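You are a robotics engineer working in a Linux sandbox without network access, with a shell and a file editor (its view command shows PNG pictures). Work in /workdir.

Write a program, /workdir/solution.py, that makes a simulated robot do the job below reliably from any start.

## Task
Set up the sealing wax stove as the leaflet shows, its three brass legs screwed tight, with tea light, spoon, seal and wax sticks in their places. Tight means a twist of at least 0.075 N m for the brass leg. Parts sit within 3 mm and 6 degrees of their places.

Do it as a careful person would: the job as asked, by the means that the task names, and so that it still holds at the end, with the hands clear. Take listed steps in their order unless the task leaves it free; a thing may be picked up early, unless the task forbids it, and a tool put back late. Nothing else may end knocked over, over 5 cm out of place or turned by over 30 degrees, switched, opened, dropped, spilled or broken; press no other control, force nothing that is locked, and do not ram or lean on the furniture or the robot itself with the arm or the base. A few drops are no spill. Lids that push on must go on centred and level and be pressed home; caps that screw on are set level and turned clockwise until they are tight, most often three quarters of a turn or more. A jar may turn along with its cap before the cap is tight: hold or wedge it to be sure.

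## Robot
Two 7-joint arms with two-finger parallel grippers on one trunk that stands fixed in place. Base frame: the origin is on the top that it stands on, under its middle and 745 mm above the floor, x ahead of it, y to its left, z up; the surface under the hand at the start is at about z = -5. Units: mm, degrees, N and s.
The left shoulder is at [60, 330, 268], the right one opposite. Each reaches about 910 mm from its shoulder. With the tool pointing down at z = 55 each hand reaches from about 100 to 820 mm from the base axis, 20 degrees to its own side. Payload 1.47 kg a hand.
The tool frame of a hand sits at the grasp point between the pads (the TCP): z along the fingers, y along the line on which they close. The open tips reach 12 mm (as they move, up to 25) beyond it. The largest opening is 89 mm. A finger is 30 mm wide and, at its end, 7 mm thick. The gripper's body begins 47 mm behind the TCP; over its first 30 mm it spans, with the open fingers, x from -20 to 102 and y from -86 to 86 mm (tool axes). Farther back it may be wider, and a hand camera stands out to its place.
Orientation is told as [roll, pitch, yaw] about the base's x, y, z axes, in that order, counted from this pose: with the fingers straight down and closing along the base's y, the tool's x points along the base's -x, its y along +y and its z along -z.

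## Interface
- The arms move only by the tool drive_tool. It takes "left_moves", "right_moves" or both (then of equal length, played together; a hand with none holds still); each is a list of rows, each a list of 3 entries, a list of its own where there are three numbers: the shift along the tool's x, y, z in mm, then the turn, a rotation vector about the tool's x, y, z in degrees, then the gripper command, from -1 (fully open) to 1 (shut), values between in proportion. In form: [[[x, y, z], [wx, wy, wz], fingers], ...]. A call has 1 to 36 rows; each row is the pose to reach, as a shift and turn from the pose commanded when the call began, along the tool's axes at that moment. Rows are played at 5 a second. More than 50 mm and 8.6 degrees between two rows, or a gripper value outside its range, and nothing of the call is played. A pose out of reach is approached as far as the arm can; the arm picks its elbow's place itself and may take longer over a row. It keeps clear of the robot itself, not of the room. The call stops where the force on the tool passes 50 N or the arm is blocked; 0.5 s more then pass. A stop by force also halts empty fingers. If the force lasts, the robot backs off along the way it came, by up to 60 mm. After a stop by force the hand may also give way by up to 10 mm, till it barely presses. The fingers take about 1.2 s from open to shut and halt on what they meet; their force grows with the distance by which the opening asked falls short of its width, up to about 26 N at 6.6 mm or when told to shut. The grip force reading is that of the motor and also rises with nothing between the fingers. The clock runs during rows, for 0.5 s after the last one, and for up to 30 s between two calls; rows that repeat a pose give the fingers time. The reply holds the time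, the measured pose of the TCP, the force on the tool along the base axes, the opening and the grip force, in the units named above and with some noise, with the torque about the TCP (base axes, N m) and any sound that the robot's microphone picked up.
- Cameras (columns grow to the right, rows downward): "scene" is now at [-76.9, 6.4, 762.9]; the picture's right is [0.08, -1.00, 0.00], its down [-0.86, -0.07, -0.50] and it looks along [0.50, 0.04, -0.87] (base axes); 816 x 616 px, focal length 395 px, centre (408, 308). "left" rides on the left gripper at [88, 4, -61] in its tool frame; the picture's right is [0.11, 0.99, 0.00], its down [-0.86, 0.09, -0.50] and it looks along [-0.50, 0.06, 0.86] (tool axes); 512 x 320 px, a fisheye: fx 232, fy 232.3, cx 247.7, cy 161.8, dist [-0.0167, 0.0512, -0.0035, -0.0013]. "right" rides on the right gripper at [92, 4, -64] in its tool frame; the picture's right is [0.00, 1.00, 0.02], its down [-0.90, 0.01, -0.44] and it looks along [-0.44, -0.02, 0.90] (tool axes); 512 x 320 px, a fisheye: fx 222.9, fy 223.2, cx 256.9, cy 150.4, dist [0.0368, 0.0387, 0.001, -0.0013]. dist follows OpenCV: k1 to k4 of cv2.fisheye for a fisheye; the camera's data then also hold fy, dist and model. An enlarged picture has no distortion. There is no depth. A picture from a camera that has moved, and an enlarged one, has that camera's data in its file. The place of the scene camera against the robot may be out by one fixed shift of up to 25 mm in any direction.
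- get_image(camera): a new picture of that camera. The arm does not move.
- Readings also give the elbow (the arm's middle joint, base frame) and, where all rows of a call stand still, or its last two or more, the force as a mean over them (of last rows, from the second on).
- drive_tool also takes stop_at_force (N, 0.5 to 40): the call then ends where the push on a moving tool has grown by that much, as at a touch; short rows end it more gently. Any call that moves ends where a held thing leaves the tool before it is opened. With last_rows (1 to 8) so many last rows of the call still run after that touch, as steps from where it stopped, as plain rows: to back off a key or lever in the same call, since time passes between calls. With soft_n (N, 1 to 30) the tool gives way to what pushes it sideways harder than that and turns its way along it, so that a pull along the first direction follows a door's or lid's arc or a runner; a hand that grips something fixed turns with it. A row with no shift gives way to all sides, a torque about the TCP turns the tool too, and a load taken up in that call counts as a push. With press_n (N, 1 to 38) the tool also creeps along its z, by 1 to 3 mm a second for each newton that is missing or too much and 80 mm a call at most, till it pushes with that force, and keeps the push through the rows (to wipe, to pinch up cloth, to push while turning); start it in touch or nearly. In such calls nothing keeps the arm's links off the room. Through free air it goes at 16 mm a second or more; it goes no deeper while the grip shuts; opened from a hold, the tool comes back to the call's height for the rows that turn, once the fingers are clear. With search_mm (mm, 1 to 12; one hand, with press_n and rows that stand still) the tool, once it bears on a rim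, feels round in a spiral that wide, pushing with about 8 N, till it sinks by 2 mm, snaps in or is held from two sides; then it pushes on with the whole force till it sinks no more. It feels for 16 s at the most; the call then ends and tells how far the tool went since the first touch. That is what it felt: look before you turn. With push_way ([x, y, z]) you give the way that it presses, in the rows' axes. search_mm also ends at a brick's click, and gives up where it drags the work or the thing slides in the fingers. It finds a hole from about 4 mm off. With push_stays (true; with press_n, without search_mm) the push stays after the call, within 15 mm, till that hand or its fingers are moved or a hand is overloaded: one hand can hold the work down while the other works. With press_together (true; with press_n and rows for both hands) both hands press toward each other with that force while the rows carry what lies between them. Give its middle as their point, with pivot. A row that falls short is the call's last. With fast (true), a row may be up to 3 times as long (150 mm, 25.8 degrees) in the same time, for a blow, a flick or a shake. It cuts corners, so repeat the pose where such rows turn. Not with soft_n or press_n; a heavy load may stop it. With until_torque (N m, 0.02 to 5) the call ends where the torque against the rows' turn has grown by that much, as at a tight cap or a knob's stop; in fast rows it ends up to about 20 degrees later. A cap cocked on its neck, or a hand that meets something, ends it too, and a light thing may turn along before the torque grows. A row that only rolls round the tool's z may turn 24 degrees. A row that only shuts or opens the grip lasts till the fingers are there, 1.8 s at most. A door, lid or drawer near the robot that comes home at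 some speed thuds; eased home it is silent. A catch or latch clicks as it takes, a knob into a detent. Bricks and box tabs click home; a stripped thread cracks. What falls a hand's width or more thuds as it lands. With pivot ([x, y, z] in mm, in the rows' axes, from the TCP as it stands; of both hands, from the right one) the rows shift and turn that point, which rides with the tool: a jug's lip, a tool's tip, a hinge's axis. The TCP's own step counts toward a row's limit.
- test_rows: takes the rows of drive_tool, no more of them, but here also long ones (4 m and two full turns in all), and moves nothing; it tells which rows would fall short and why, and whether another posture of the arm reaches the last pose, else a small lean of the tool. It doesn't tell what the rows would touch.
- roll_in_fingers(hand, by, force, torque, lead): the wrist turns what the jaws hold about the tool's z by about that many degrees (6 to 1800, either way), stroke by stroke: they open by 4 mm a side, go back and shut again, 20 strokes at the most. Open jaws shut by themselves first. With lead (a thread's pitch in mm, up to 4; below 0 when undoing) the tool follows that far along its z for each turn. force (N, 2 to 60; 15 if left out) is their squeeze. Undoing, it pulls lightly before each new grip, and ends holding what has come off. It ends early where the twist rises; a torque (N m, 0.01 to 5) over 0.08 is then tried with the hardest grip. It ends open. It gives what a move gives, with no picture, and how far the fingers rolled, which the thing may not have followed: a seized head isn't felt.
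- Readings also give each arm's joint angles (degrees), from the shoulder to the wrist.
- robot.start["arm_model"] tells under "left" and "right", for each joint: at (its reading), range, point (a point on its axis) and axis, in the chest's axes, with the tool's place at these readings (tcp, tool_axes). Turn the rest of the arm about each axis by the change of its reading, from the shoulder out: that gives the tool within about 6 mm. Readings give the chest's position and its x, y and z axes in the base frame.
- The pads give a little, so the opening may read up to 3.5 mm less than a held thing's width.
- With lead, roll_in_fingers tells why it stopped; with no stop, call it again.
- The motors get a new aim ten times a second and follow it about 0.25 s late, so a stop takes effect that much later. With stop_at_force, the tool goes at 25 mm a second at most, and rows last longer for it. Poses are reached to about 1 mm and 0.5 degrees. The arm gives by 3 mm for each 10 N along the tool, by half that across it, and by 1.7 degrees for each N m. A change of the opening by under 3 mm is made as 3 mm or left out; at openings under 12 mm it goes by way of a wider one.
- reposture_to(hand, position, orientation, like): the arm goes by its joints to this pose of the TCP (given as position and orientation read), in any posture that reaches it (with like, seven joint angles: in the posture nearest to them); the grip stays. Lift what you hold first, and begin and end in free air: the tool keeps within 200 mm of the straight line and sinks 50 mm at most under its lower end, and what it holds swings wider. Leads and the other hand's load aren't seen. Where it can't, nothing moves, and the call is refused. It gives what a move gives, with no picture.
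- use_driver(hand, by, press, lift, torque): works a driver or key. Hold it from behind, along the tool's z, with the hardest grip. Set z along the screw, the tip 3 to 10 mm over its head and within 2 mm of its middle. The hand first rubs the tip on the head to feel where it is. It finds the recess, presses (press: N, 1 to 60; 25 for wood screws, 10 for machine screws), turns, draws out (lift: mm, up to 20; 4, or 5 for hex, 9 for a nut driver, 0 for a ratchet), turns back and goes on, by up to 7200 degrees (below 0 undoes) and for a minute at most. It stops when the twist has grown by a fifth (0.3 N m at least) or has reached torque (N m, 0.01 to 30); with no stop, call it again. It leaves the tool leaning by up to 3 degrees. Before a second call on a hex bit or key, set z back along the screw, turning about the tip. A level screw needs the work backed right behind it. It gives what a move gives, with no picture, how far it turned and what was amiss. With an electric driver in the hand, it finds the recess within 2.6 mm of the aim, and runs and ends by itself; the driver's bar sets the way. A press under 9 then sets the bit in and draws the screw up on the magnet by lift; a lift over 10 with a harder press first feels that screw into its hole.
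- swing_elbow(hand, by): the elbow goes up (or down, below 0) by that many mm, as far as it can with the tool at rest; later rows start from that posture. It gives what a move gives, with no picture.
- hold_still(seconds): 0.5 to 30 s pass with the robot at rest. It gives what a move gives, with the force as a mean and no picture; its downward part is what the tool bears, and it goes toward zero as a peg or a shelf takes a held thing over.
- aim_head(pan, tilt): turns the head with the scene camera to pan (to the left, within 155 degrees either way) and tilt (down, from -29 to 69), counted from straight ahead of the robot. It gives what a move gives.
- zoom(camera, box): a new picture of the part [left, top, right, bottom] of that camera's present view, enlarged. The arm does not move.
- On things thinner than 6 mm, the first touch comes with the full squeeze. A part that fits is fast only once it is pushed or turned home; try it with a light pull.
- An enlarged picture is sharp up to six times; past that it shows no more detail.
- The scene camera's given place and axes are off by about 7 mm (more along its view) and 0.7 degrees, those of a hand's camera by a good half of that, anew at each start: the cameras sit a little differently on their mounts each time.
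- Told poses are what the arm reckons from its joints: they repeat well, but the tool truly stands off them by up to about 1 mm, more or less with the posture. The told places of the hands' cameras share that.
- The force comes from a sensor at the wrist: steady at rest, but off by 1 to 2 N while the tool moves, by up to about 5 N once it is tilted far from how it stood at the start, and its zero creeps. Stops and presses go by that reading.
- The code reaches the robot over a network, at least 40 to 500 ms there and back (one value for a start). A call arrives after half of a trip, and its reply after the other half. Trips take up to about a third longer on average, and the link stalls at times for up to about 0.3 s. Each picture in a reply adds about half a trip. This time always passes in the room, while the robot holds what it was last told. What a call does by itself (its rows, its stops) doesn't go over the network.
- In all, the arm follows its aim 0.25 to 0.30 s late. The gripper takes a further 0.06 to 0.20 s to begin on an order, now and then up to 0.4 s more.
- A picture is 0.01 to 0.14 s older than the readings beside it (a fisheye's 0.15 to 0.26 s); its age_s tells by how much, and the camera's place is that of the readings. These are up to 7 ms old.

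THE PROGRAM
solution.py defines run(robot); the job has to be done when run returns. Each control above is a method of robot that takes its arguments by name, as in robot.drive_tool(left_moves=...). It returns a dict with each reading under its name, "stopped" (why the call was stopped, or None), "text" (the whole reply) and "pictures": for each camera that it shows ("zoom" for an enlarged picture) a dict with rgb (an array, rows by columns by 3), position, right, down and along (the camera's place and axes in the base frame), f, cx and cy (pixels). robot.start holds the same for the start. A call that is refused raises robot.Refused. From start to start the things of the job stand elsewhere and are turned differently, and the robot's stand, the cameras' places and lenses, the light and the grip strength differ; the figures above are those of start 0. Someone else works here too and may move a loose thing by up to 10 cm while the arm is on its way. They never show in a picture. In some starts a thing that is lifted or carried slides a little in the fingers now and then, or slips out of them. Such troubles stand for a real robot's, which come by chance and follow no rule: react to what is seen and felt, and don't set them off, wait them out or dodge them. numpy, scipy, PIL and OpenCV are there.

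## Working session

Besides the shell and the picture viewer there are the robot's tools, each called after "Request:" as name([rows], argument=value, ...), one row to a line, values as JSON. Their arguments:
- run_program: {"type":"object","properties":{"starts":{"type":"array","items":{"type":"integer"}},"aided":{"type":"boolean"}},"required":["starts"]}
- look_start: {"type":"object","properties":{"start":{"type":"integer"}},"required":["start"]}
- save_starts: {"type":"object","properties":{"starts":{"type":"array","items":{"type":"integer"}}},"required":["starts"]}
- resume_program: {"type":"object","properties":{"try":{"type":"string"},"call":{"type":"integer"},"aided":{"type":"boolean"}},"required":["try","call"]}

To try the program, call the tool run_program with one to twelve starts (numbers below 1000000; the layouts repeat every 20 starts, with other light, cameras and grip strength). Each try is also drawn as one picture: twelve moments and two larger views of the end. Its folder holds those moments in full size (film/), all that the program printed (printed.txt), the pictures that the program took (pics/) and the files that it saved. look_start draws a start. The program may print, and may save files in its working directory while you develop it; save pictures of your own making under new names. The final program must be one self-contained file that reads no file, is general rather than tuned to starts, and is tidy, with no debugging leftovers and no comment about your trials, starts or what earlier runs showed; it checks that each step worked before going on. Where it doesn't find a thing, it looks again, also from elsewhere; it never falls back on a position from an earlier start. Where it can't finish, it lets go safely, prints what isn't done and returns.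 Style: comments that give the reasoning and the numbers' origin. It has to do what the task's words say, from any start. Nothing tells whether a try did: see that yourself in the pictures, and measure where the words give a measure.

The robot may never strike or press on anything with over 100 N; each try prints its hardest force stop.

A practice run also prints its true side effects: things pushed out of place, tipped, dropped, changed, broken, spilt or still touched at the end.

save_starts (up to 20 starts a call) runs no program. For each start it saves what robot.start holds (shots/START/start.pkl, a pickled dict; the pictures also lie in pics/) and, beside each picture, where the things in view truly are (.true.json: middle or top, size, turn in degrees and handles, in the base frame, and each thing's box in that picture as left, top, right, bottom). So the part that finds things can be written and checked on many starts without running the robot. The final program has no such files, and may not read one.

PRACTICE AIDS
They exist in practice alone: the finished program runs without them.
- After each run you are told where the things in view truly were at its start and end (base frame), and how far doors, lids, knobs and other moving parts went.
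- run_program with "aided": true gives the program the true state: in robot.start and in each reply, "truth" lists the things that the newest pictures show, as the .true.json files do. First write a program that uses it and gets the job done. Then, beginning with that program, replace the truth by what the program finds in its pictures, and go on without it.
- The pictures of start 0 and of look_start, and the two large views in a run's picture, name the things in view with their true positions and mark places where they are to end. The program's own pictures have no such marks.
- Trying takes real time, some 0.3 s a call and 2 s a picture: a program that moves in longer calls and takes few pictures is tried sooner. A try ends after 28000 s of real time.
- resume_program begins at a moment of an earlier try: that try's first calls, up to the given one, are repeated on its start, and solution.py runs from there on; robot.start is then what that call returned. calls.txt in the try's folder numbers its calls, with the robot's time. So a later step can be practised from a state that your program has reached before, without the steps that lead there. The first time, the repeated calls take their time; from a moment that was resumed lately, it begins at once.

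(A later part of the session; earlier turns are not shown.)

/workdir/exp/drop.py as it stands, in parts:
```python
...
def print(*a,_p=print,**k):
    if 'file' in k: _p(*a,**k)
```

Request:
run_program(starts=[1072,1073,1074,1075,1076,1077,1078,1079,1080,1081,1082,1083], aided=false)

```text
start 1072: the program ran to its end; ended at 1921 s after 827 calls; force stops 0; side effects: none; picture: runs/038_start1072/film.png
truly, at the start (base frame, mm): red wax stick middle [200.0, -226.0, 45.0], turned 89.0 degrees; blue wax stick middle [201.0, -184.0, 45.0], turned 89.0 degrees; tea light middle [424.0, 164.0, 13.0], turned 39.0 degrees; wooden stove ring middle [363.0, 303.0, 11.0], turned 127.0 degrees; melting spoon middle [387.0, 27.0, 13.0], turned -123.0 degrees; seal stamp middle [138.0, 196.0, 44.0], turned -40.0 degrees; brass leg middle [214.0, 344.0, 13.0], turned -106.0 degrees; brass leg middle [57.0, 41.0, 1.0], turned 163.0 degrees; brass leg middle [153.0, -130.0, 13.0], turned 122.0 degrees; leaflet middle [554.0, 45.0, 127.0], turned -92.0 degrees; marble stove base middle [264.0, 51.0, 47.0], turned -91.0 degrees; green project board middle [283.0, 50.0, 7.0], turned -91.0 degrees
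truly, at the end (base frame, mm): red wax stick middle [298.0, -5.0, 51.0], turned 88.0 degrees; blue wax stick middle [297.0, -38.0, 51.0], turned 88.0 degrees; tea light middle [264.0, 96.0, 28.0], turned 129.0 degrees; wooden stove ring middle [265.0, 97.0, 76.0], turned 29.0 degrees; melting spoon middle [264.0, 58.0, 80.0], turned -91.0 degrees; seal stamp middle [235.0, -25.0, 58.0], turned 133.0 degrees; brass leg middle [234.0, 80.0, 53.0], turned 59.0 degrees; brass leg middle [293.0, 79.0, 53.0], turned -162.0 degrees; brass leg middle [265.0, 131.0, 53.0], turned 103.0 degrees; leaflet middle [554.0, 45.0, 127.0], turned -92.0 degrees; marble stove base middle [263.0, 50.0, 47.0], turned -91.0 degrees
Leg tight at 0.160 N m.
Leg tight at 0.150 N m.
Leg tight at 0.130 N m.
The stove is set up.

start 1073: the program ran to its end; ended at 1413 s after 668 calls; force stops 0; side effects: none; picture: runs/038_start1073/film.png
truly, at the start (base frame, mm): red wax stick middle [237.0, -300.0, 43.0], turned 79.0 degrees; blue wax stick middle [216.0, -331.0, 43.0], turned 179.0 degrees; tea light middle [385.0, 23.0, 11.0], turned 99.0 degrees; wooden stove ring middle [300.0, 278.0, 7.0], turned 72.0 degrees; melting spoon middle [301.0, -222.0, 16.0], turned 13.0 degrees; seal stamp middle [165.0, -239.0, 42.0], turned 36.0 degrees; brass leg middle [237.0, 297.0, -1.0], turned -149.0 degrees; brass leg middle [218.0, -69.0, 11.0], turned 150.0 degrees; brass leg middle [250.0, 74.0, 11.0], turned -125.0 degrees; leaflet middle [585.0, -54.0, 124.0], turned -90.0 degrees; marble stove base middle [296.0, -57.0, 46.0], turned -90.0 degrees; green project board middle [316.0, -56.0, 4.0], turned -90.0 degrees
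truly, at the end (base frame, mm): red wax stick middle [331.0, -111.0, 50.0], turned 1.0 degrees; blue wax stick middle [333.0, -145.0, 50.0], turned 90.0 degrees; tea light middle [295.0, -8.0, 26.0], turned 55.0 degrees; wooden stove ring middle [295.0, -8.0, 75.0], turned 150.0 degrees; melting spoon middle [295.0, -47.0, 80.0], turned -89.0 degrees; seal stamp middle [268.0, -134.0, 57.0], turned 31.0 degrees; brass leg middle [265.0, -26.0, 52.0], turned 94.0 degrees; brass leg middle [325.0, -25.0, 52.0], turned -114.0 degrees; brass leg middle [295.0, 27.0, 52.0], turned 157.0 degrees; leaflet middle [585.0, -54.0, 124.0], turned -90.0 degrees; marble stove base middle [295.0, -56.0, 46.0], turned -89.0 degrees; green project board middle [316.0, -56.0, 4.0], turned -90.0 degrees
Leg tight at 0.120 N m.
Leg tight at 0.150 N m.
Leg tight at 0.150 N m.
The stove is set up.

start 1074: the program ran to its end; ended at 1691 s after 740 calls; force stops 0; side effects: none; picture: runs/038_start1074/film.png
truly, at the start (base frame, mm): red wax stick middle [230.0, -290.0, 49.0], turned 93.0 degrees; blue wax stick middle [207.0, -255.0, 49.0], turned 175.0 degrees; tea light middle [360.0, 127.0, 18.0], turned 151.0 degrees; wooden stove ring middle [394.0, 225.0, 16.0], turned 31.0 degrees; melting spoon middle [420.0, -3.0, 18.0], turned 69.0 degrees; seal stamp middle [193.0, 34.0, 49.0], turned 144.0 degrees; brass leg middle [236.0, 230.0, 18.0], turned -139.0 degrees; brass leg middle [238.0, 154.0, 18.0], turned 131.0 degrees; brass leg middle [149.0, 189.0, 18.0], turned -58.0 degrees; leaflet middle [572.0, -4.0, 132.0], turned -89.0 degrees; marble stove base middle [282.0, -10.0, 52.0], turned -89.0 degrees; green project board middle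 [302.0, -10.0, 12.0], turned -89.0 degrees
truly, at the end (base frame, mm): red wax stick middle [319.0, -63.0, 56.0], turned 91.0 degrees; blue wax stick middle [320.0, -96.0, 56.0], turned 91.0 degrees; tea light middle [282.0, 37.0, 33.0], turned 167.0 degrees; wooden stove ring middle [281.0, 37.0, 81.0], turned 151.0 degrees; melting spoon middle [282.0, -1.0, 85.0], turned -89.0 degrees; seal stamp middle [257.0, -86.0, 63.0], turned 99.0 degrees; brass leg middle [311.0, 21.0, 58.0], turned 0.0 degrees; brass leg middle [281.0, 71.0, 58.0], turned 167.0 degrees; brass leg middle [253.0, 19.0, 58.0], turned -65.0 degrees; leaflet middle [572.0, -4.0, 132.0], turned -89.0 degrees
Leg tight at 0.130 N m.
Setback: the brass leg slipped.
Leg tight at 0.140 N m.
Leg tight at 0.140 N m.
The stove is set up.

start 1075: the program ran to its end; ended at 1833 s after 721 calls; force stops 0; side effects: none; picture: runs/038_start1075/film.png
truly, at the start (base frame, mm): red wax stick middle [256.0, -249.0, 41.0], turned -2.0 degrees; blue wax stick middle [257.0, -207.0, 41.0], turned 82.0 degrees; tea light middle [405.0, 68.0, 10.0], turned -43.0 degrees; wooden stove ring middle [351.0, 324.0, 7.0], turned -76.0 degrees; melting spoon middle [430.0, -50.0, 9.0], turned -106.0 degrees; seal stamp middle [268.0, 166.0, 40.0], turned 57.0 degrees; brass leg middle [217.0, 335.0, 10.0], turned -26.0 degrees; brass leg middle [155.0, 246.0, -2.0], turned 23.0 degrees; brass leg middle [238.0, 38.0, 10.0], turned 89.0 degrees; marble stove base middle [315.0, 26.0, 43.0], turned -90.0 degrees; green project board middle [335.0, 26.0, 3.0], turned -90.0 degrees; leaflet middle [612.0, 12.0, 124.0], turned -90.0 degrees
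truly, at the end (base frame, mm): red wax stick middle [350.0, -29.0, 48.0], turned -1.0 degrees; blue wax stick middle [349.0, -61.0, 48.0], turned -1.0 degrees; tea light middle [316.0, 72.0, 25.0], turned -73.0 degrees; wooden stove ring middle [317.0, 72.0, 72.0], turned 29.0 degrees; melting spoon middle [317.0, 34.0, 76.0], turned -91.0 degrees; seal stamp middle [288.0, -48.0, 54.0], turned -33.0 degrees; brass leg middle [345.0, 55.0, 50.0], turned 21.0 degrees; brass leg middle [317.0, 105.0, 50.0], turned 98.0 degrees; brass leg middle [287.0, 55.0, 50.0], turned 26.0 degrees; marble stove base middle [316.0, 26.0, 43.0], turned -91.0 degrees
Leg tight at 0.150 N m.
Leg tight at 0.160 N m.
Leg tight at 0.170 N m.
The stove is set up.

start 1076: the program ran to its end; ended at 2049 s after 979 calls; force stops 0; side effects: none; picture: runs/038_start1076/film.png
truly, at the start (base frame, mm): red wax stick middle [225.0, -414.0, 49.0], turned -4.0 degrees; blue wax stick middle [207.0, -374.0, 49.0], turned 168.0 degrees; tea light middle [392.0, 65.0, 18.0], turned -29.0 degrees; wooden stove ring middle [479.0, 106.0, 15.0], turned -21.0 degrees; melting spoon middle [311.0, -368.0, 17.0], turned -172.0 degrees; seal stamp middle [193.0, -441.0, 48.0], turned 73.0 degrees; brass leg middle [239.0, 93.0, 18.0], turned -31.0 degrees; brass leg middle [160.0, -110.0, 11.0], turned 179.0 degrees; brass leg middle [141.0, -269.0, 11.0], turned 178.0 degrees; leaflet middle [600.0, -173.0, 131.0], turned -96.0 degrees; marble stove base middle [312.0, -142.0, 52.0], turned -96.0 degrees; green project board middle [332.0, -144.0, 11.0], turned -96.0 degrees
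truly, at the end (base frame, mm): red wax stick middle [342.0, -199.0, 56.0], turned -6.0 degrees; blue wax stick middle [339.0, -231.0, 56.0], turned -6.0 degrees; tea light middle [316.0, -95.0, 33.0], turned -126.0 degrees; wooden stove ring middle [317.0, -94.0, 81.0], turned 145.0 degrees; melting spoon middle [313.0, -133.0, 85.0], turned -96.0 degrees; seal stamp middle [278.0, -214.0, 63.0], turned 56.0 degrees; brass leg middle [344.0, -114.0, 58.0], turned -74.0 degrees; brass leg middle [320.0, -60.0, 58.0], turned 176.0 degrees; brass leg middle [285.0, -108.0, 58.0], turned -42.0 degrees; leaflet middle [600.0, -173.0, 131.0], turned -96.0 degrees; marble stove base middle [312.0, -141.0, 52.0], turned -96.0 degrees; green project board middle [332.0, -144.0, 11.0], turned -96.0 degrees
Setback: the brass leg slipped.
Leg tight at 0.160 N m.
Setback: the brass leg slipped.
Leg tight at 0.160 N m.
Leg tight at 0.150 N m.
Setback: the blue wax stick slipped.
Setback: the right hand's way down is blocked.
The stove is set up.

start 1077: the program ran to its end; ended at 2120 s after 812 calls; force stops 0; side effects: none; picture: runs/038_start1077/film.png
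truly, at the start (base frame, mm): red wax stick middle [275.0, -232.0, 47.0], turned 168.0 degrees; blue wax stick middle [273.0, -191.0, 47.0], turned 80.0 degrees; tea light middle [322.0, 263.0, 17.0], turned 165.0 degrees; wooden stove ring middle [369.0, 335.0, 15.0], turned -132.0 degrees; melting spoon middle [375.0, -161.0, 17.0], turned -26.0 degrees; seal stamp middle [196.0, 85.0, 46.0], turned -38.0 degrees; brass leg middle [221.0, 310.0, 17.0], turned 7.0 degrees; brass leg middle [162.0, 25.0, 6.0], turned -99.0 degrees; brass leg middle [153.0, -76.0, 6.0], turned 14.0 degrees; leaflet middle [617.0, 8.0, 131.0], turned -88.0 degrees; marble stove base middle [321.0, 37.0, 50.0], turned -88.0 degrees; green project board middle [340.0, 38.0, 11.0], turned -88.0 degrees
truly, at the end (base frame, mm): red wax stick middle [356.0, -15.0, 54.0], turned -178.0 degrees; blue wax stick middle [357.0, -46.0, 54.0], turned 2.0 degrees; tea light middle [320.0, 82.0, 31.0], turned -180.0 degrees; wooden stove ring middle [319.0, 82.0, 77.0], turned 32.0 degrees; melting spoon middle [321.0, 45.0, 81.0], turned -88.0 degrees; seal stamp middle [298.0, -36.0, 60.0], turned 84.0 degrees; brass leg middle [318.0, 114.0, 56.0], turned 69.0 degrees; brass leg middle [292.0, 64.0, 56.0], turned -165.0 degrees; brass leg middle [348.0, 66.0, 56.0], turned 32.0 degrees; marble stove base middle [321.0, 37.0, 50.0], turned -88.0 degrees; green project board middle [340.0, 38.0, 11.0], turned -88.0 degrees
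Leg tight at 0.130 N m.
Leg tight at 0.120 N m.
Leg tight at 0.120 N m.
Setback: the stove ring slipped.
Setback: the stove ring slipped.
The stove is set up.

start 1078: the program ran to its end; ended at 1648 s after 670 calls; force stops 0; side effects: none; picture: runs/038_start1078/film.png
truly, at the start (base frame, mm): red wax stick middle [206.0, -248.0, 49.0], turned 176.0 degrees; blue wax stick middle [221.0, -289.0, 49.0], turned -14.0 degrees; tea light middle [422.0, 46.0, 18.0], turned -46.0 degrees; wooden stove ring middle [459.0, 235.0, 15.0], turned -60.0 degrees; melting spoon middle [415.0, -203.0, 17.0], turned 99.0 degrees; seal stamp middle [228.0, 19.0, 48.0], turned 53.0 degrees; brass leg middle [314.0, 273.0, 17.0], turned 172.0 degrees; brass leg middle [222.0, 104.0, 17.0], turned 159.0 degrees; brass leg middle [208.0, 145.0, 17.0], turned -152.0 degrees; leaflet middle [597.0, -75.0, 131.0], turned -98.0 degrees; marble stove base middle [311.0, -22.0, 51.0], turned -97.0 degrees; green project board middle [330.0, -24.0, 11.0], turned -97.0 degrees
truly, at the end (base frame, mm): red wax stick middle [339.0, -80.0, 55.0], turned 174.0 degrees; blue wax stick middle [335.0, -112.0, 56.0], turned -7.0 degrees; tea light middle [318.0, 24.0, 32.0], turned -125.0 degrees; wooden stove ring middle [317.0, 24.0, 80.0], turned 143.0 degrees; melting spoon middle [313.0, -14.0, 84.0], turned -97.0 degrees; seal stamp middle [276.0, -94.0, 62.0], turned -93.0 degrees; brass leg middle [321.0, 57.0, 58.0], turned 64.0 degrees; brass leg middle [286.0, 11.0, 58.0], turned -19.0 degrees; brass leg middle [344.0, 4.0, 58.0], turned 146.0 degrees; leaflet middle [597.0, -75.0, 131.0], turned -98.0 degrees; marble stove base middle [311.0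, -22.0, 51.0], turned -97.0 degrees; green project board middle [330.0, -24.0, 11.0], turned -97.0 degrees
Leg tight at 0.110 N m.
Leg tight at 0.110 N m.
Leg tight at 0.130 N m.
The stove is set up.

start 1079: the program ran to its end; ended at 1692 s after 713 calls; force stops 0; side effects: none; picture: runs/038_start1079/film.png
truly, at the start (base frame, mm): red wax stick middle [207.0, -303.0, 42.0], turned -89.0 degrees; blue wax stick middle [209.0, -262.0, 42.0], turned 88.0 degrees; tea light middle [386.0, 56.0, 12.0], turned 152.0 degrees; wooden stove ring middle [297.0, 225.0, 10.0], turned 131.0 degrees; melting spoon middle [358.0, -148.0, 17.0], turned -94.0 degrees; seal stamp middle [174.0, -14.0, 41.0], turned 126.0 degrees; brass leg middle [202.0, 298.0, 1.0], turned 103.0 degrees; brass leg middle [193.0, 103.0, 12.0], turned 51.0 degrees; brass leg middle [192.0, 190.0, 12.0], turned 3.0 degrees; leaflet middle [564.0, 24.0, 126.0], turned -93.0 degrees; marble stove base middle [273.0, -40.0, 44.0], turned -92.0 degrees; green project board middle [292.0, -40.0, 6.0], turned -92.0 degrees
truly, at the end (base frame, mm): red wax stick middle [305.0, -92.0, 48.0], turned -93.0 degrees; blue wax stick middle [303.0, -124.0, 48.0], turned -3.0 degrees; tea light middle [275.0, 6.0, 26.0], turned -1.0 degrees; wooden stove ring middle [276.0, 6.0, 72.0], turned -92.0 degrees; melting spoon middle [274.0, -30.0, 76.0], turned -93.0 degrees; seal stamp middle [244.0, -109.0, 55.0], turned -166.0 degrees; brass leg middle [246.0, -9.0, 50.0], turned 134.0 degrees; brass leg middle [277.0, 38.0, 50.0], turned -172.0 degrees; brass leg middle [302.0, -12.0, 50.0], turned 21.0 degrees; leaflet middle [564.0, 24.0, 126.0], turned -93.0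 degrees; marble stove base middle [273.0, -39.0, 44.0], turned -93.0 degrees; green project board middle [292.0, -40.0, 6.0], turned -92.0 degrees
Setback: the right arm does not keep to its way.
Leg tight at 0.130 N m.
Leg tight at 0.120 N m.
Leg tight at 0.120 N m.
The stove is set up.

start 1080: the program ran to its end; ended at 1636 s after 751 calls; force stops 0; side effects: none; picture: runs/038_start1080/film.png
truly, at the start (base frame, mm): red wax stick middle [274.0, -246.0, 47.0], turned -91.0 degrees; blue wax stick middle [304.0, -191.0, 47.0], turned 164.0 degrees; tea light middle [526.0, 145.0, 15.0], turned 70.0 degrees; wooden stove ring middle [424.0, 332.0, 12.0], turned 74.0 degrees; melting spoon middle [391.0, -131.0, 20.0], turned -2.0 degrees; seal stamp middle [208.0, -198.0, 46.0], turned 1.0 degrees; brass leg middle [231.0, 273.0, 10.0], turned 170.0 degrees; brass leg middle [277.0, 126.0, 15.0], turned 58.0 degrees; brass leg middle [264.0, -38.0, 15.0], turned 82.0 degrees; marble stove base middle [362.0, 31.0, 50.0], turned -96.0 degrees; green project board middle [382.0, 29.0, 8.0], turned -96.0 degrees; leaflet middle [650.0, 1.0, 128.0], turned -96.0 degrees
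truly, at the end (base frame, mm): red wax stick middle [392.0, -28.0, 54.0], turned 174.0 degrees; blue wax stick middle [388.0, -61.0, 54.0], turned 84.0 degrees; tea light middle [367.0, 78.0, 30.0], turned -146.0 degrees; wooden stove ring middle [367.0, 78.0, 79.0], turned 145.0 degrees; melting spoon middle [362.0, 38.0, 83.0], turned -95.0 degrees; seal stamp middle [327.0, -43.0, 61.0], turned -99.0 degrees; brass leg middle [395.0, 58.0, 56.0], turned -91.0 degrees; brass leg middle [335.0, 64.0, 56.0], turned 21.0 degrees; brass leg middle [370.0, 113.0, 56.0], turned 22.0 degrees; marble stove base middle [362.0, 31.0, 50.0], turned -96.0 degrees; green project board middle [382.0, 29.0, 8.0], turned -96.0 degrees
Leg tight at 0.180 N m.
Leg tight at 0.150 N m.
Setback: the brass leg slipped.
Leg tight at 0.120 N m.
The stove is set up.

start 1081: the program ran to its end; ended at 1621 s after 693 calls; force stops 0; side effects: none; picture: runs/038_start1081/film.png
truly, at the start (base frame, mm): red wax stick middle [249.0, -211.0, 39.0], turned 6.0 degrees; blue wax stick middle [247.0, -252.0, 39.0], turned 87.0 degrees; tea light middle [297.0, 175.0, 9.0], turned 55.0 degrees; wooden stove ring middle [466.0, 296.0, 6.0], turned -58.0 degrees; melting spoon middle [367.0, -174.0, 14.0], turned 116.0 degrees; seal stamp middle [207.0, 6.0, 38.0], turned 130.0 degrees; brass leg middle [253.0, 344.0, 2.0], turned 88.0 degrees; brass leg middle [231.0, 110.0, 8.0], turned -150.0 degrees; brass leg middle [170.0, 241.0, -3.0], turned 179.0 degrees; marble stove base middle [317.0, 11.0, 41.0], turned -93.0 degrees; green project board middle [335.0, 10.0, 2.0], turned -93.0 degrees; leaflet middle [609.0, -5.0, 123.0], turned -94.0 degrees
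truly, at the end (base frame, mm): red wax stick middle [348.0, -43.0, 45.0], turned -3.0 degrees; blue wax stick middle [346.0, -74.0, 45.0], turned -4.0 degrees; tea light middle [321.0, 56.0, 23.0], turned 38.0 degrees; wooden stove ring middle [321.0, 56.0, 68.0], turned 146.0 degrees; melting spoon middle [319.0, 19.0, 73.0], turned -94.0 degrees; seal stamp middle [288.0, -58.0, 52.0], turned 8.0 degrees; brass leg middle [291.0, 41.0, 47.0], turned 88.0 degrees; brass leg middle [347.0, 38.0, 47.0], turned 135.0 degrees; brass leg middle [322.0, 88.0, 47.0], turned -167.0 degrees
Leg tight at 0.130 N m.
Leg tight at 0.120 N m.
Leg tight at 0.150 N m.
The stove is set up.

start 1082: the program ran to its end; ended at 2356 s after 1044 calls; force stops 0; side effects: none; picture: runs/038_start1082/film.png
truly, at the start (base frame, mm): red wax stick middle [247.0, -264.0, 48.0], turned 82.0 degrees; blue wax stick middle [269.0, -224.0, 48.0], turned 175.0 degrees; tea light middle [471.0, -45.0, 18.0], turned -111.0 degrees; wooden stove ring middle [447.0, 300.0, 15.0], turned -146.0 degrees; melting spoon middle [417.0, -174.0, 23.0], turned 81.0 degrees; seal stamp middle [208.0, -286.0, 47.0], turned 57.0 degrees; brass leg middle [273.0, 297.0, 18.0], turned -102.0 degrees; brass leg middle [234.0, 110.0, 18.0], turned 110.0 degrees; brass leg middle [203.0, 141.0, 18.0], turned -166.0 degrees; marble stove base middle [321.0, 6.0, 51.0], turned -89.0 degrees; green project board middle [340.0, 7.0, 12.0], turned -89.0 degrees; leaflet middle [610.0, 12.0, 132.0], turned -89.0 degrees
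truly, at the end (base frame, mm): red wax stick middle [356.0, -45.0, 55.0], turned -180.0 degrees; blue wax stick middle [357.0, -77.0, 55.0], turned 90.0 degrees; tea light middle [321.0, 53.0, 32.0], turned -52.0 degrees; wooden stove ring middle [321.0, 52.0, 79.0], turned 151.0 degrees; melting spoon middle [322.0, 15.0, 83.0], turned -89.0 degrees; seal stamp middle [297.0, -67.0, 62.0], turned 107.0 degrees; brass leg middle [320.0, 86.0, 57.0], turned 116.0 degrees; brass leg middle [292.0, 36.0, 57.0], turned 120.0 degrees; brass leg middle [349.0, 37.0, 57.0], turned 43.0 degrees; leaflet middle [610.0, 12.0, 132.0], turned -89.0 degrees
Setback: the brass leg slipped.
Setback: the brass leg slipped.
Setback: the brass leg slipped.
Leg tight at 0.130 N m.
Leg tight at 0.130 N m.
Leg tight at 0.150 N m.
Setback: the spoon is no longer where it was.
Setback: the seal slipped.
Setback: the red wax stick slipped.
The stove is set up.

start 1083: the program ran to its end; ended at 2117 s after 835 calls; force stops 0; side effects: none; picture: runs/038_start1083/film.png
truly, at the start (base frame, mm): red wax stick middle [261.0, -280.0, 42.0], turned -5.0 degrees; blue wax stick middle [256.0, -238.0, 42.0], turned -78.0 degrees; tea light middle [390.0, -3.0, 12.0], turned -141.0 degrees; wooden stove ring middle [325.0, 293.0, 9.0], turned 168.0 degrees; melting spoon middle [404.0, -189.0, 17.0], turned 160.0 degrees; seal stamp middle [178.0, -9.0, 41.0], turned -75.0 degrees; brass leg middle [228.0, 280.0, 12.0], turned 48.0 degrees; brass leg middle [92.0, 93.0, 0.0], turned 167.0 degrees; brass leg middle [182.0, 88.0, 12.0], turned -88.0 degrees; leaflet middle [571.0, 50.0, 126.0], turned -85.0 degrees; marble stove base middle [288.0, -6.0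, 45.0], turned -84.0 degrees; green project board middle [307.0, -4.0, 6.0], turned -84.0 degrees
truly, at the end (base frame, mm): red wax stick middle [327.0, -54.0, 49.0], turned 6.0 degrees; blue wax stick middle [331.0, -85.0, 49.0], turned -174.0 degrees; tea light middle [284.0, 39.0, 26.0], turned -96.0 degrees; wooden stove ring middle [284.0, 40.0, 72.0], turned -84.0 degrees; melting spoon middle [287.0, 4.0, 77.0], turned -84.0 degrees; seal stamp middle [269.0, -81.0, 55.0], turned 14.0 degrees; brass leg middle [257.0, 20.0, 51.0], turned 119.0 degrees; brass leg middle [313.0, 26.0, 51.0], turned 93.0 degrees; brass leg middle [280.0, 72.0, 51.0], turned -146.0 degrees; leaflet middle [571.0, 50.0, 126.0], turned -85.0 degrees
Setback: the brass leg slipped.
Setback: the brass leg slipped.
Leg tight at 0.130 N m.
Setback: the brass leg slipped.
Setback: the brass leg slipped.
Leg tight at 0.150 N m.
Leg tight at 0.140 N m.
Setback: the seal slipped.
The stove is set up.
```

```bash
cd /workdir; ls runs/038_start1076 runs/038_start1076/film; cat > z1.py <<'E'
import numpy as np
# end truth: red, blue, tea, ring, spoon, seal, leg x3 ; turns red, blue, ring, spoon ; base (end if told, else start) ; scale
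D={
1072:([298,-5,51, 297,-38,51, 264,96,28, 265,97,76, 264,58,80, 235,-25,58, 234,80,53, 293,79,53, 265,131,53],[88,88,29,-91],[263,50,47,-91]),
1073:([331,-111,50, 333,-145,50, 295,-8,26, 295,-8,75, 295,-47,80, 268,-134,57, 265,-26,52, 325,-25,52, 295,27,52],[1,90,150,-89],[295,-56,46,-89]),
1074:([319,-63,56, 320,-96,56, 282,37,33, 281,37,81, 282,-1,85, 257,-86,63, 311,21,58, 281,71,58, 253,19,58],[91,91,151,-89],[282,-10,52,-89]),
1075:([350,-29,48, 349,-61,48, 316,72,25, 317,72,72, 317,34,76, 288,-48,54, 345,55,50, 317,105,50, 287,55,50],[-1,-1,29,-91],[316,26,43,-91]),
1076:([342,-199,56, 339,-231,56, 316,-95,33, 317,-94,81, 313,-133,85, 278,-214,63, 344,-114,58, 320,-60,58, 285,-108,58],[-6,-6,145,-96],[312,-141,52,-96]),
1077:([356,-15,54, 357,-46,54, 320,82,31, 319,82,77, 321,45,81, 298,-36,60, 318,114,56, 292,64,56, 348,66,56],[-178,2,32,-88],[321,37,50,-88]),
1078:([339,-80,55, 335,-112,56, 318,24,32, 317,24,80, 313,-14,84, 276,-94,62, 321,57,58, 286,11,58, 344,4,58],[174,-7,143,-97],[311,-22,51,-97]),
1079:([305,-92,48, 303,-124,48, 275,6,26, 276,6,72, 274,-30,76, 244,-109,55, 246,-9,50, 277,38,50, 302,-12,50],[-93,-3,-92,-93],[273,-39,44,-93]),
1080:([392,-28,54, 388,-61,54, 367,78,30, 367,78,79, 362,38,83, 327,-43,61, 395,58,56, 335,64,56, 370,113,56],[174,84,145,-95],[362,31,50,-96]),
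1081:([348,-43,45, 346,-74,45, 321,56,23, 321,56,68, 319,19,73, 288,-58,52, 291,41,47, 347,38,47, 322,88,47],[-3,-4,146,-94],[317,11,41,-93]),
1082:([356,-45,55, 357,-77,55, 321,53,32, 321,52,79, 322,15,83, 297,-67,62, 320,86,57, 292,36,57, 349,37,57],[-180,90,151,-89],[321,6,51,-89]),
1083:([327,-54,49, 331,-85,49, 284,39,26, 284,40,72, 287,4,77, 269,-81,55, 257,20,51, 313,26,51, 280,72,51],[6,-174,-84,-84],[288,-6,45,-84])}
S=[.99,.93,.94,.94,.93,.92,.98,.95,.94,.98,.95,.96,.97,1.0,.97,.96,.97,.93,.96,.92]
legs=[(-48+35*np.cos(a),35*np.sin(a),27) for a in np.radians([180,60,-60])]
seat=np.array([(56,36,25),(90,36,25),(-48,0,1),(-48,0,50),(-8.5,0,55),(78,-28,32)]+legs)
for n,(P,T,B) in D.items():
    s=S[n%20]; a=np.radians(B[3]); R=np.array([[np.cos(a),-np.sin(a),0],[np.sin(a),np.cos(a),0],[0,0,1]])
    L=(np.reshape(P,(-1,3))-(np.array(B[:3])-[0,0,20.75*s]))@R
    e=[np.linalg.norm(L[i]-seat[i]*s) for i in range(6)]+[np.linalg.norm(l-seat[6:]*s,axis=1).min() for l in L[6:]]
    t=[(x-B[3]+p/2)%p-p/2 for x,p in zip(T,(90,90,120,360))]
    print(n,np.round(e,1),t)
E
python z1.py; cmp solution.py old/solution_final2.py && echo same; grep -c -i thud runs/038_*/calls.txt
```

```text
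runs/038_start1076:
calls.txt
film
film.png
pics
printed.txt
solution.py

runs/038_start1076/film:
00_0s.png
01_39s.png
02_100s.png
03_177s.png
04_295s.png
05_426s.png
06_617s.png
07_906s.png
08_1254s.png
09_1627s.png
10_1810s.png
11_2049s.png
1072 [1.  0.6 0.6 1.4 0.9 0.5 0.2 0.1 0.8] [-1.0, -1.0, 0.0, 0.0]
1073 [1.1 0.6 0.9 0.9 0.6 0.7 0.9 0.3 1.5] [0.0, -1.0, -1.0, 0.0]
1074 [1.3 1.7 0.9 0.8 0.8 0.8 0.9 0.6 0.9] [0.0, 0.0, 0.0, 0.0]
1075 [1.2 0.9 1.3 0.9 0.9 0.5 1.2 1.3 1.3] [0.0, 0.0, 0.0, 0.0]
1076 [1.  1.5 0.9 0.9 0.3 1.1 0.7 1.  1. ] [0.0, 0.0, 1.0, 0.0]
1077 [1.2 0.6 0.9 0.6 0.9 0.8 0.4 0.4 0.4] [0.0, 0.0, 0.0, 0.0]
1078 [0.5 0.9 1.4 1.  1.  1.3 1.  1.1 1.2] [1.0, 0.0, 0.0, 0.0]
1079 [1.6 1.4 1.  1.6 1.4 0.9 0.8 0.8 0.6] [0.0, 0.0, 1.0, 0.0]
1080 [0.4 0.4 0.5 0.3 1.9 0.7 0.2 0.4 0.7] [0.0, 0.0, 1.0, 1.0]
1081 [0.4 0.3 1.8 1.7 1.6 2.3 0.7 0.4 1. ] [0.0, -1.0, -1.0, -1.0]
1082 [1.1 1.2 2.1 1.3 1.5 1.4 2.  1.8 1.8] [-1.0, -1.0, 0.0, 0.0]
1083 [0.8 1.7 0.8 1.4 2.1 1.  0.6 0.6 0.5] [0.0, 0.0, 0.0, 0.0]
same
runs/038_start1072/calls.txt:0
runs/038_start1073/calls.txt:0
runs/038_start1074/calls.txt:0
runs/038_start1075/calls.txt:0
runs/038_start1076/calls.txt:0
runs/038_start1077/calls.txt:0
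runs/038_start1078/calls.txt:0
runs/038_start1079/calls.txt:0
runs/038_start1080/calls.txt:0
runs/038_start1081/calls.txt:0
runs/038_start1082/calls.txt:0
runs/038_start1083/calls.txt:0
```

View /workdir/runs/038_start1076/film.png

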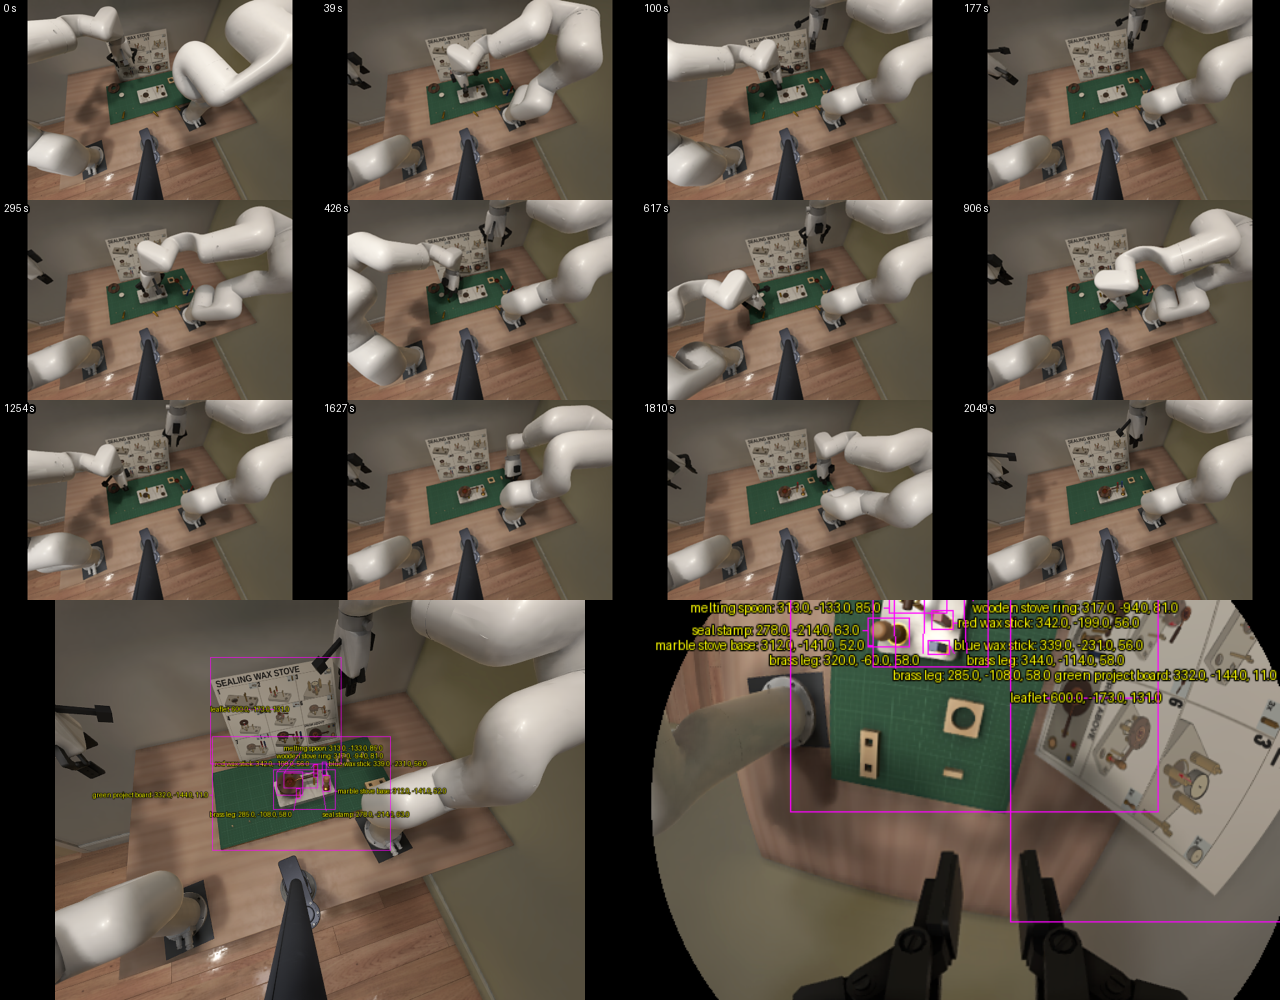

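```bash
cd /workdir && python - <<'E'
import glob,cv2,numpy as np,os,re
T=[]
for n in range(1072,1084):
    f=sorted(glob.glob(f'runs/038_start{n}/pics/*.png'),key=lambda p:int(re.match(r'\d+',os.path.basename(p)).group()))
    im=cv2.imread(f[-4]); im=cv2.resize(im,(400,302)); cv2.putText(im,f'{n} {os.path.basename(f[-4])}',(5,18),0,.55,(0,255,255),2); T.append(im)
cv2.imwrite('pics/final038.png',np.vstack([np.hstack(T[i:i+4]) for i in (0,4,8)]))
E
head -c 900 runs/038_start1076/calls.txt; echo; echo ...; grep -n -i -E "stop|block|left the|slip" runs/038_start1076/calls.txt | tail -12 | cut -c1-220
```

```text
1 3.0 s reposture_to
2 4.4 s reposture_to
3 6.5 s reposture_to
4 9.8 s drive_tool
5 11.8 s reposture_to
6 11.9 s zoom
7 12.1 s zoom
8 15.3 s reposture_to
9 16.7 s reposture_to
10 17.8 s hold_still
11 17.8 s zoom
12 19.6 s reposture_to
13 20.6 s hold_still
14 20.7 s zoom
15 24.1 s reposture_to
16 25.2 s hold_still
17 25.3 s zoom
18 27.6 s reposture_to
19 28.6 s hold_still
20 28.7 s zoom
21 32.7 s drive_tool
22 34.4 s reposture_to
23 35.7 s reposture_to
24 37.7 s reposture_to
25 38.8 s hold_still
26 38.9 s zoom
27 41.8 s reposture_to
28 42.9 s hold_still
29 43.0 s zoom
30 45.1 s reposture_to
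31 46.1 s hold_still
32 46.2 s zoom
33 47.8 s reposture_to
34 48.9 s hold_still
35 49.0 s zoom
36 60.8 s reposture_to
37 62.1 s reposture_to
38 62.2 s zoom
39 62.4 s zoom
40 62.5 s zoom
41 62.7 s zoom
42 62.9 s zoom
43 63.0 s zoom
44 93.1 s zoom
45 93.3 s zoom
46 93.4 s zoom
47 93.6 s zoom
48 93.8 s zo
...
```

View /workdir/pics/final038.png

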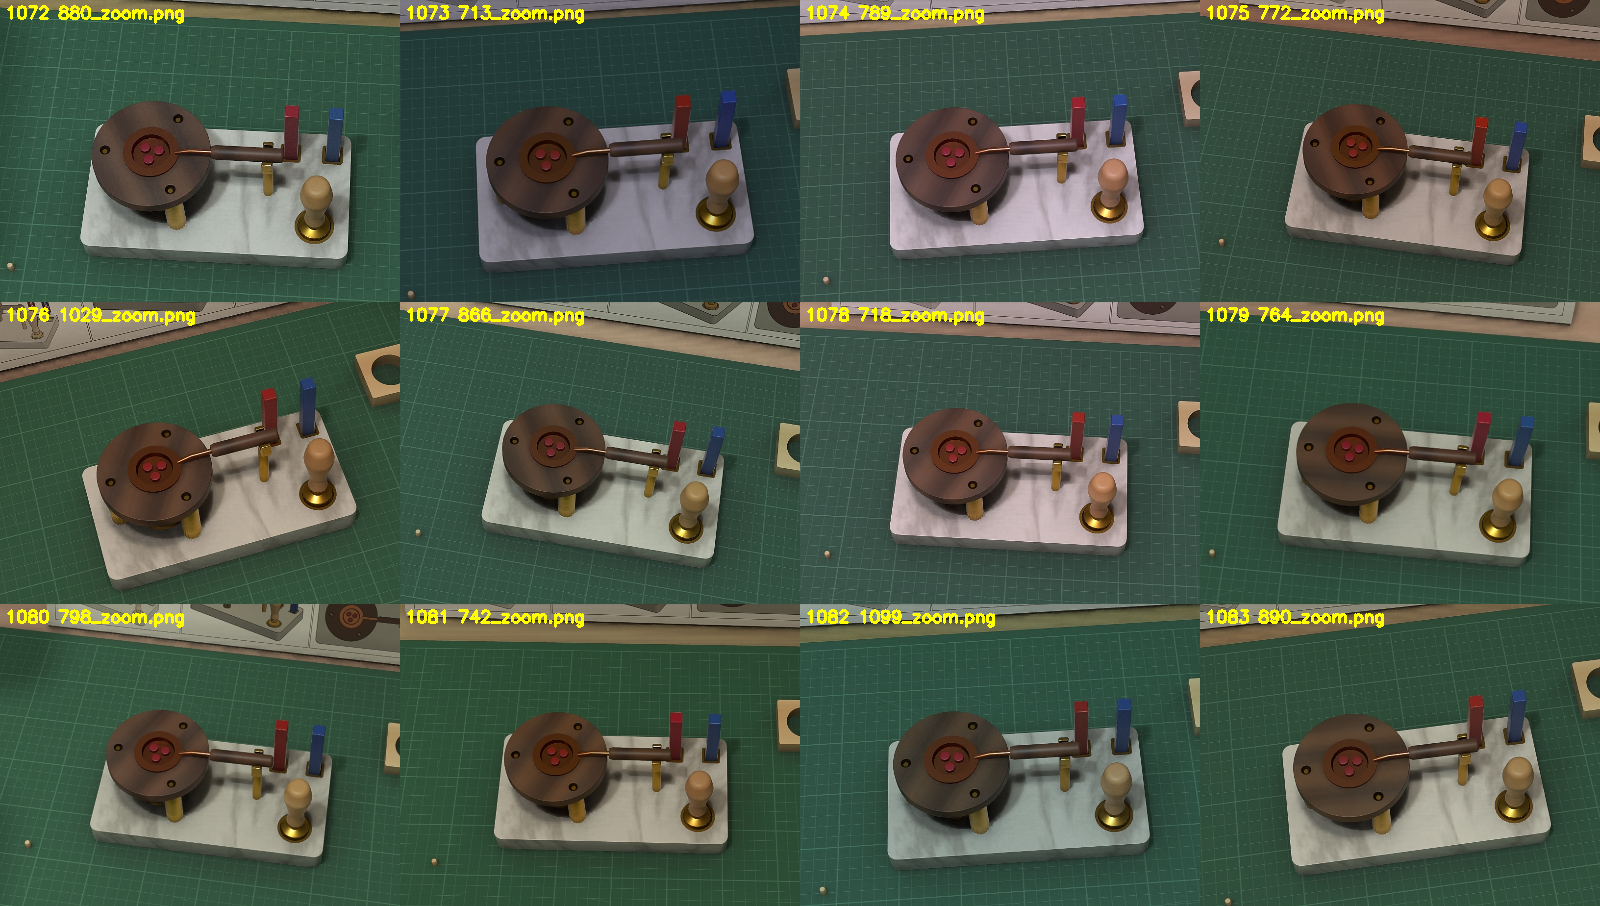

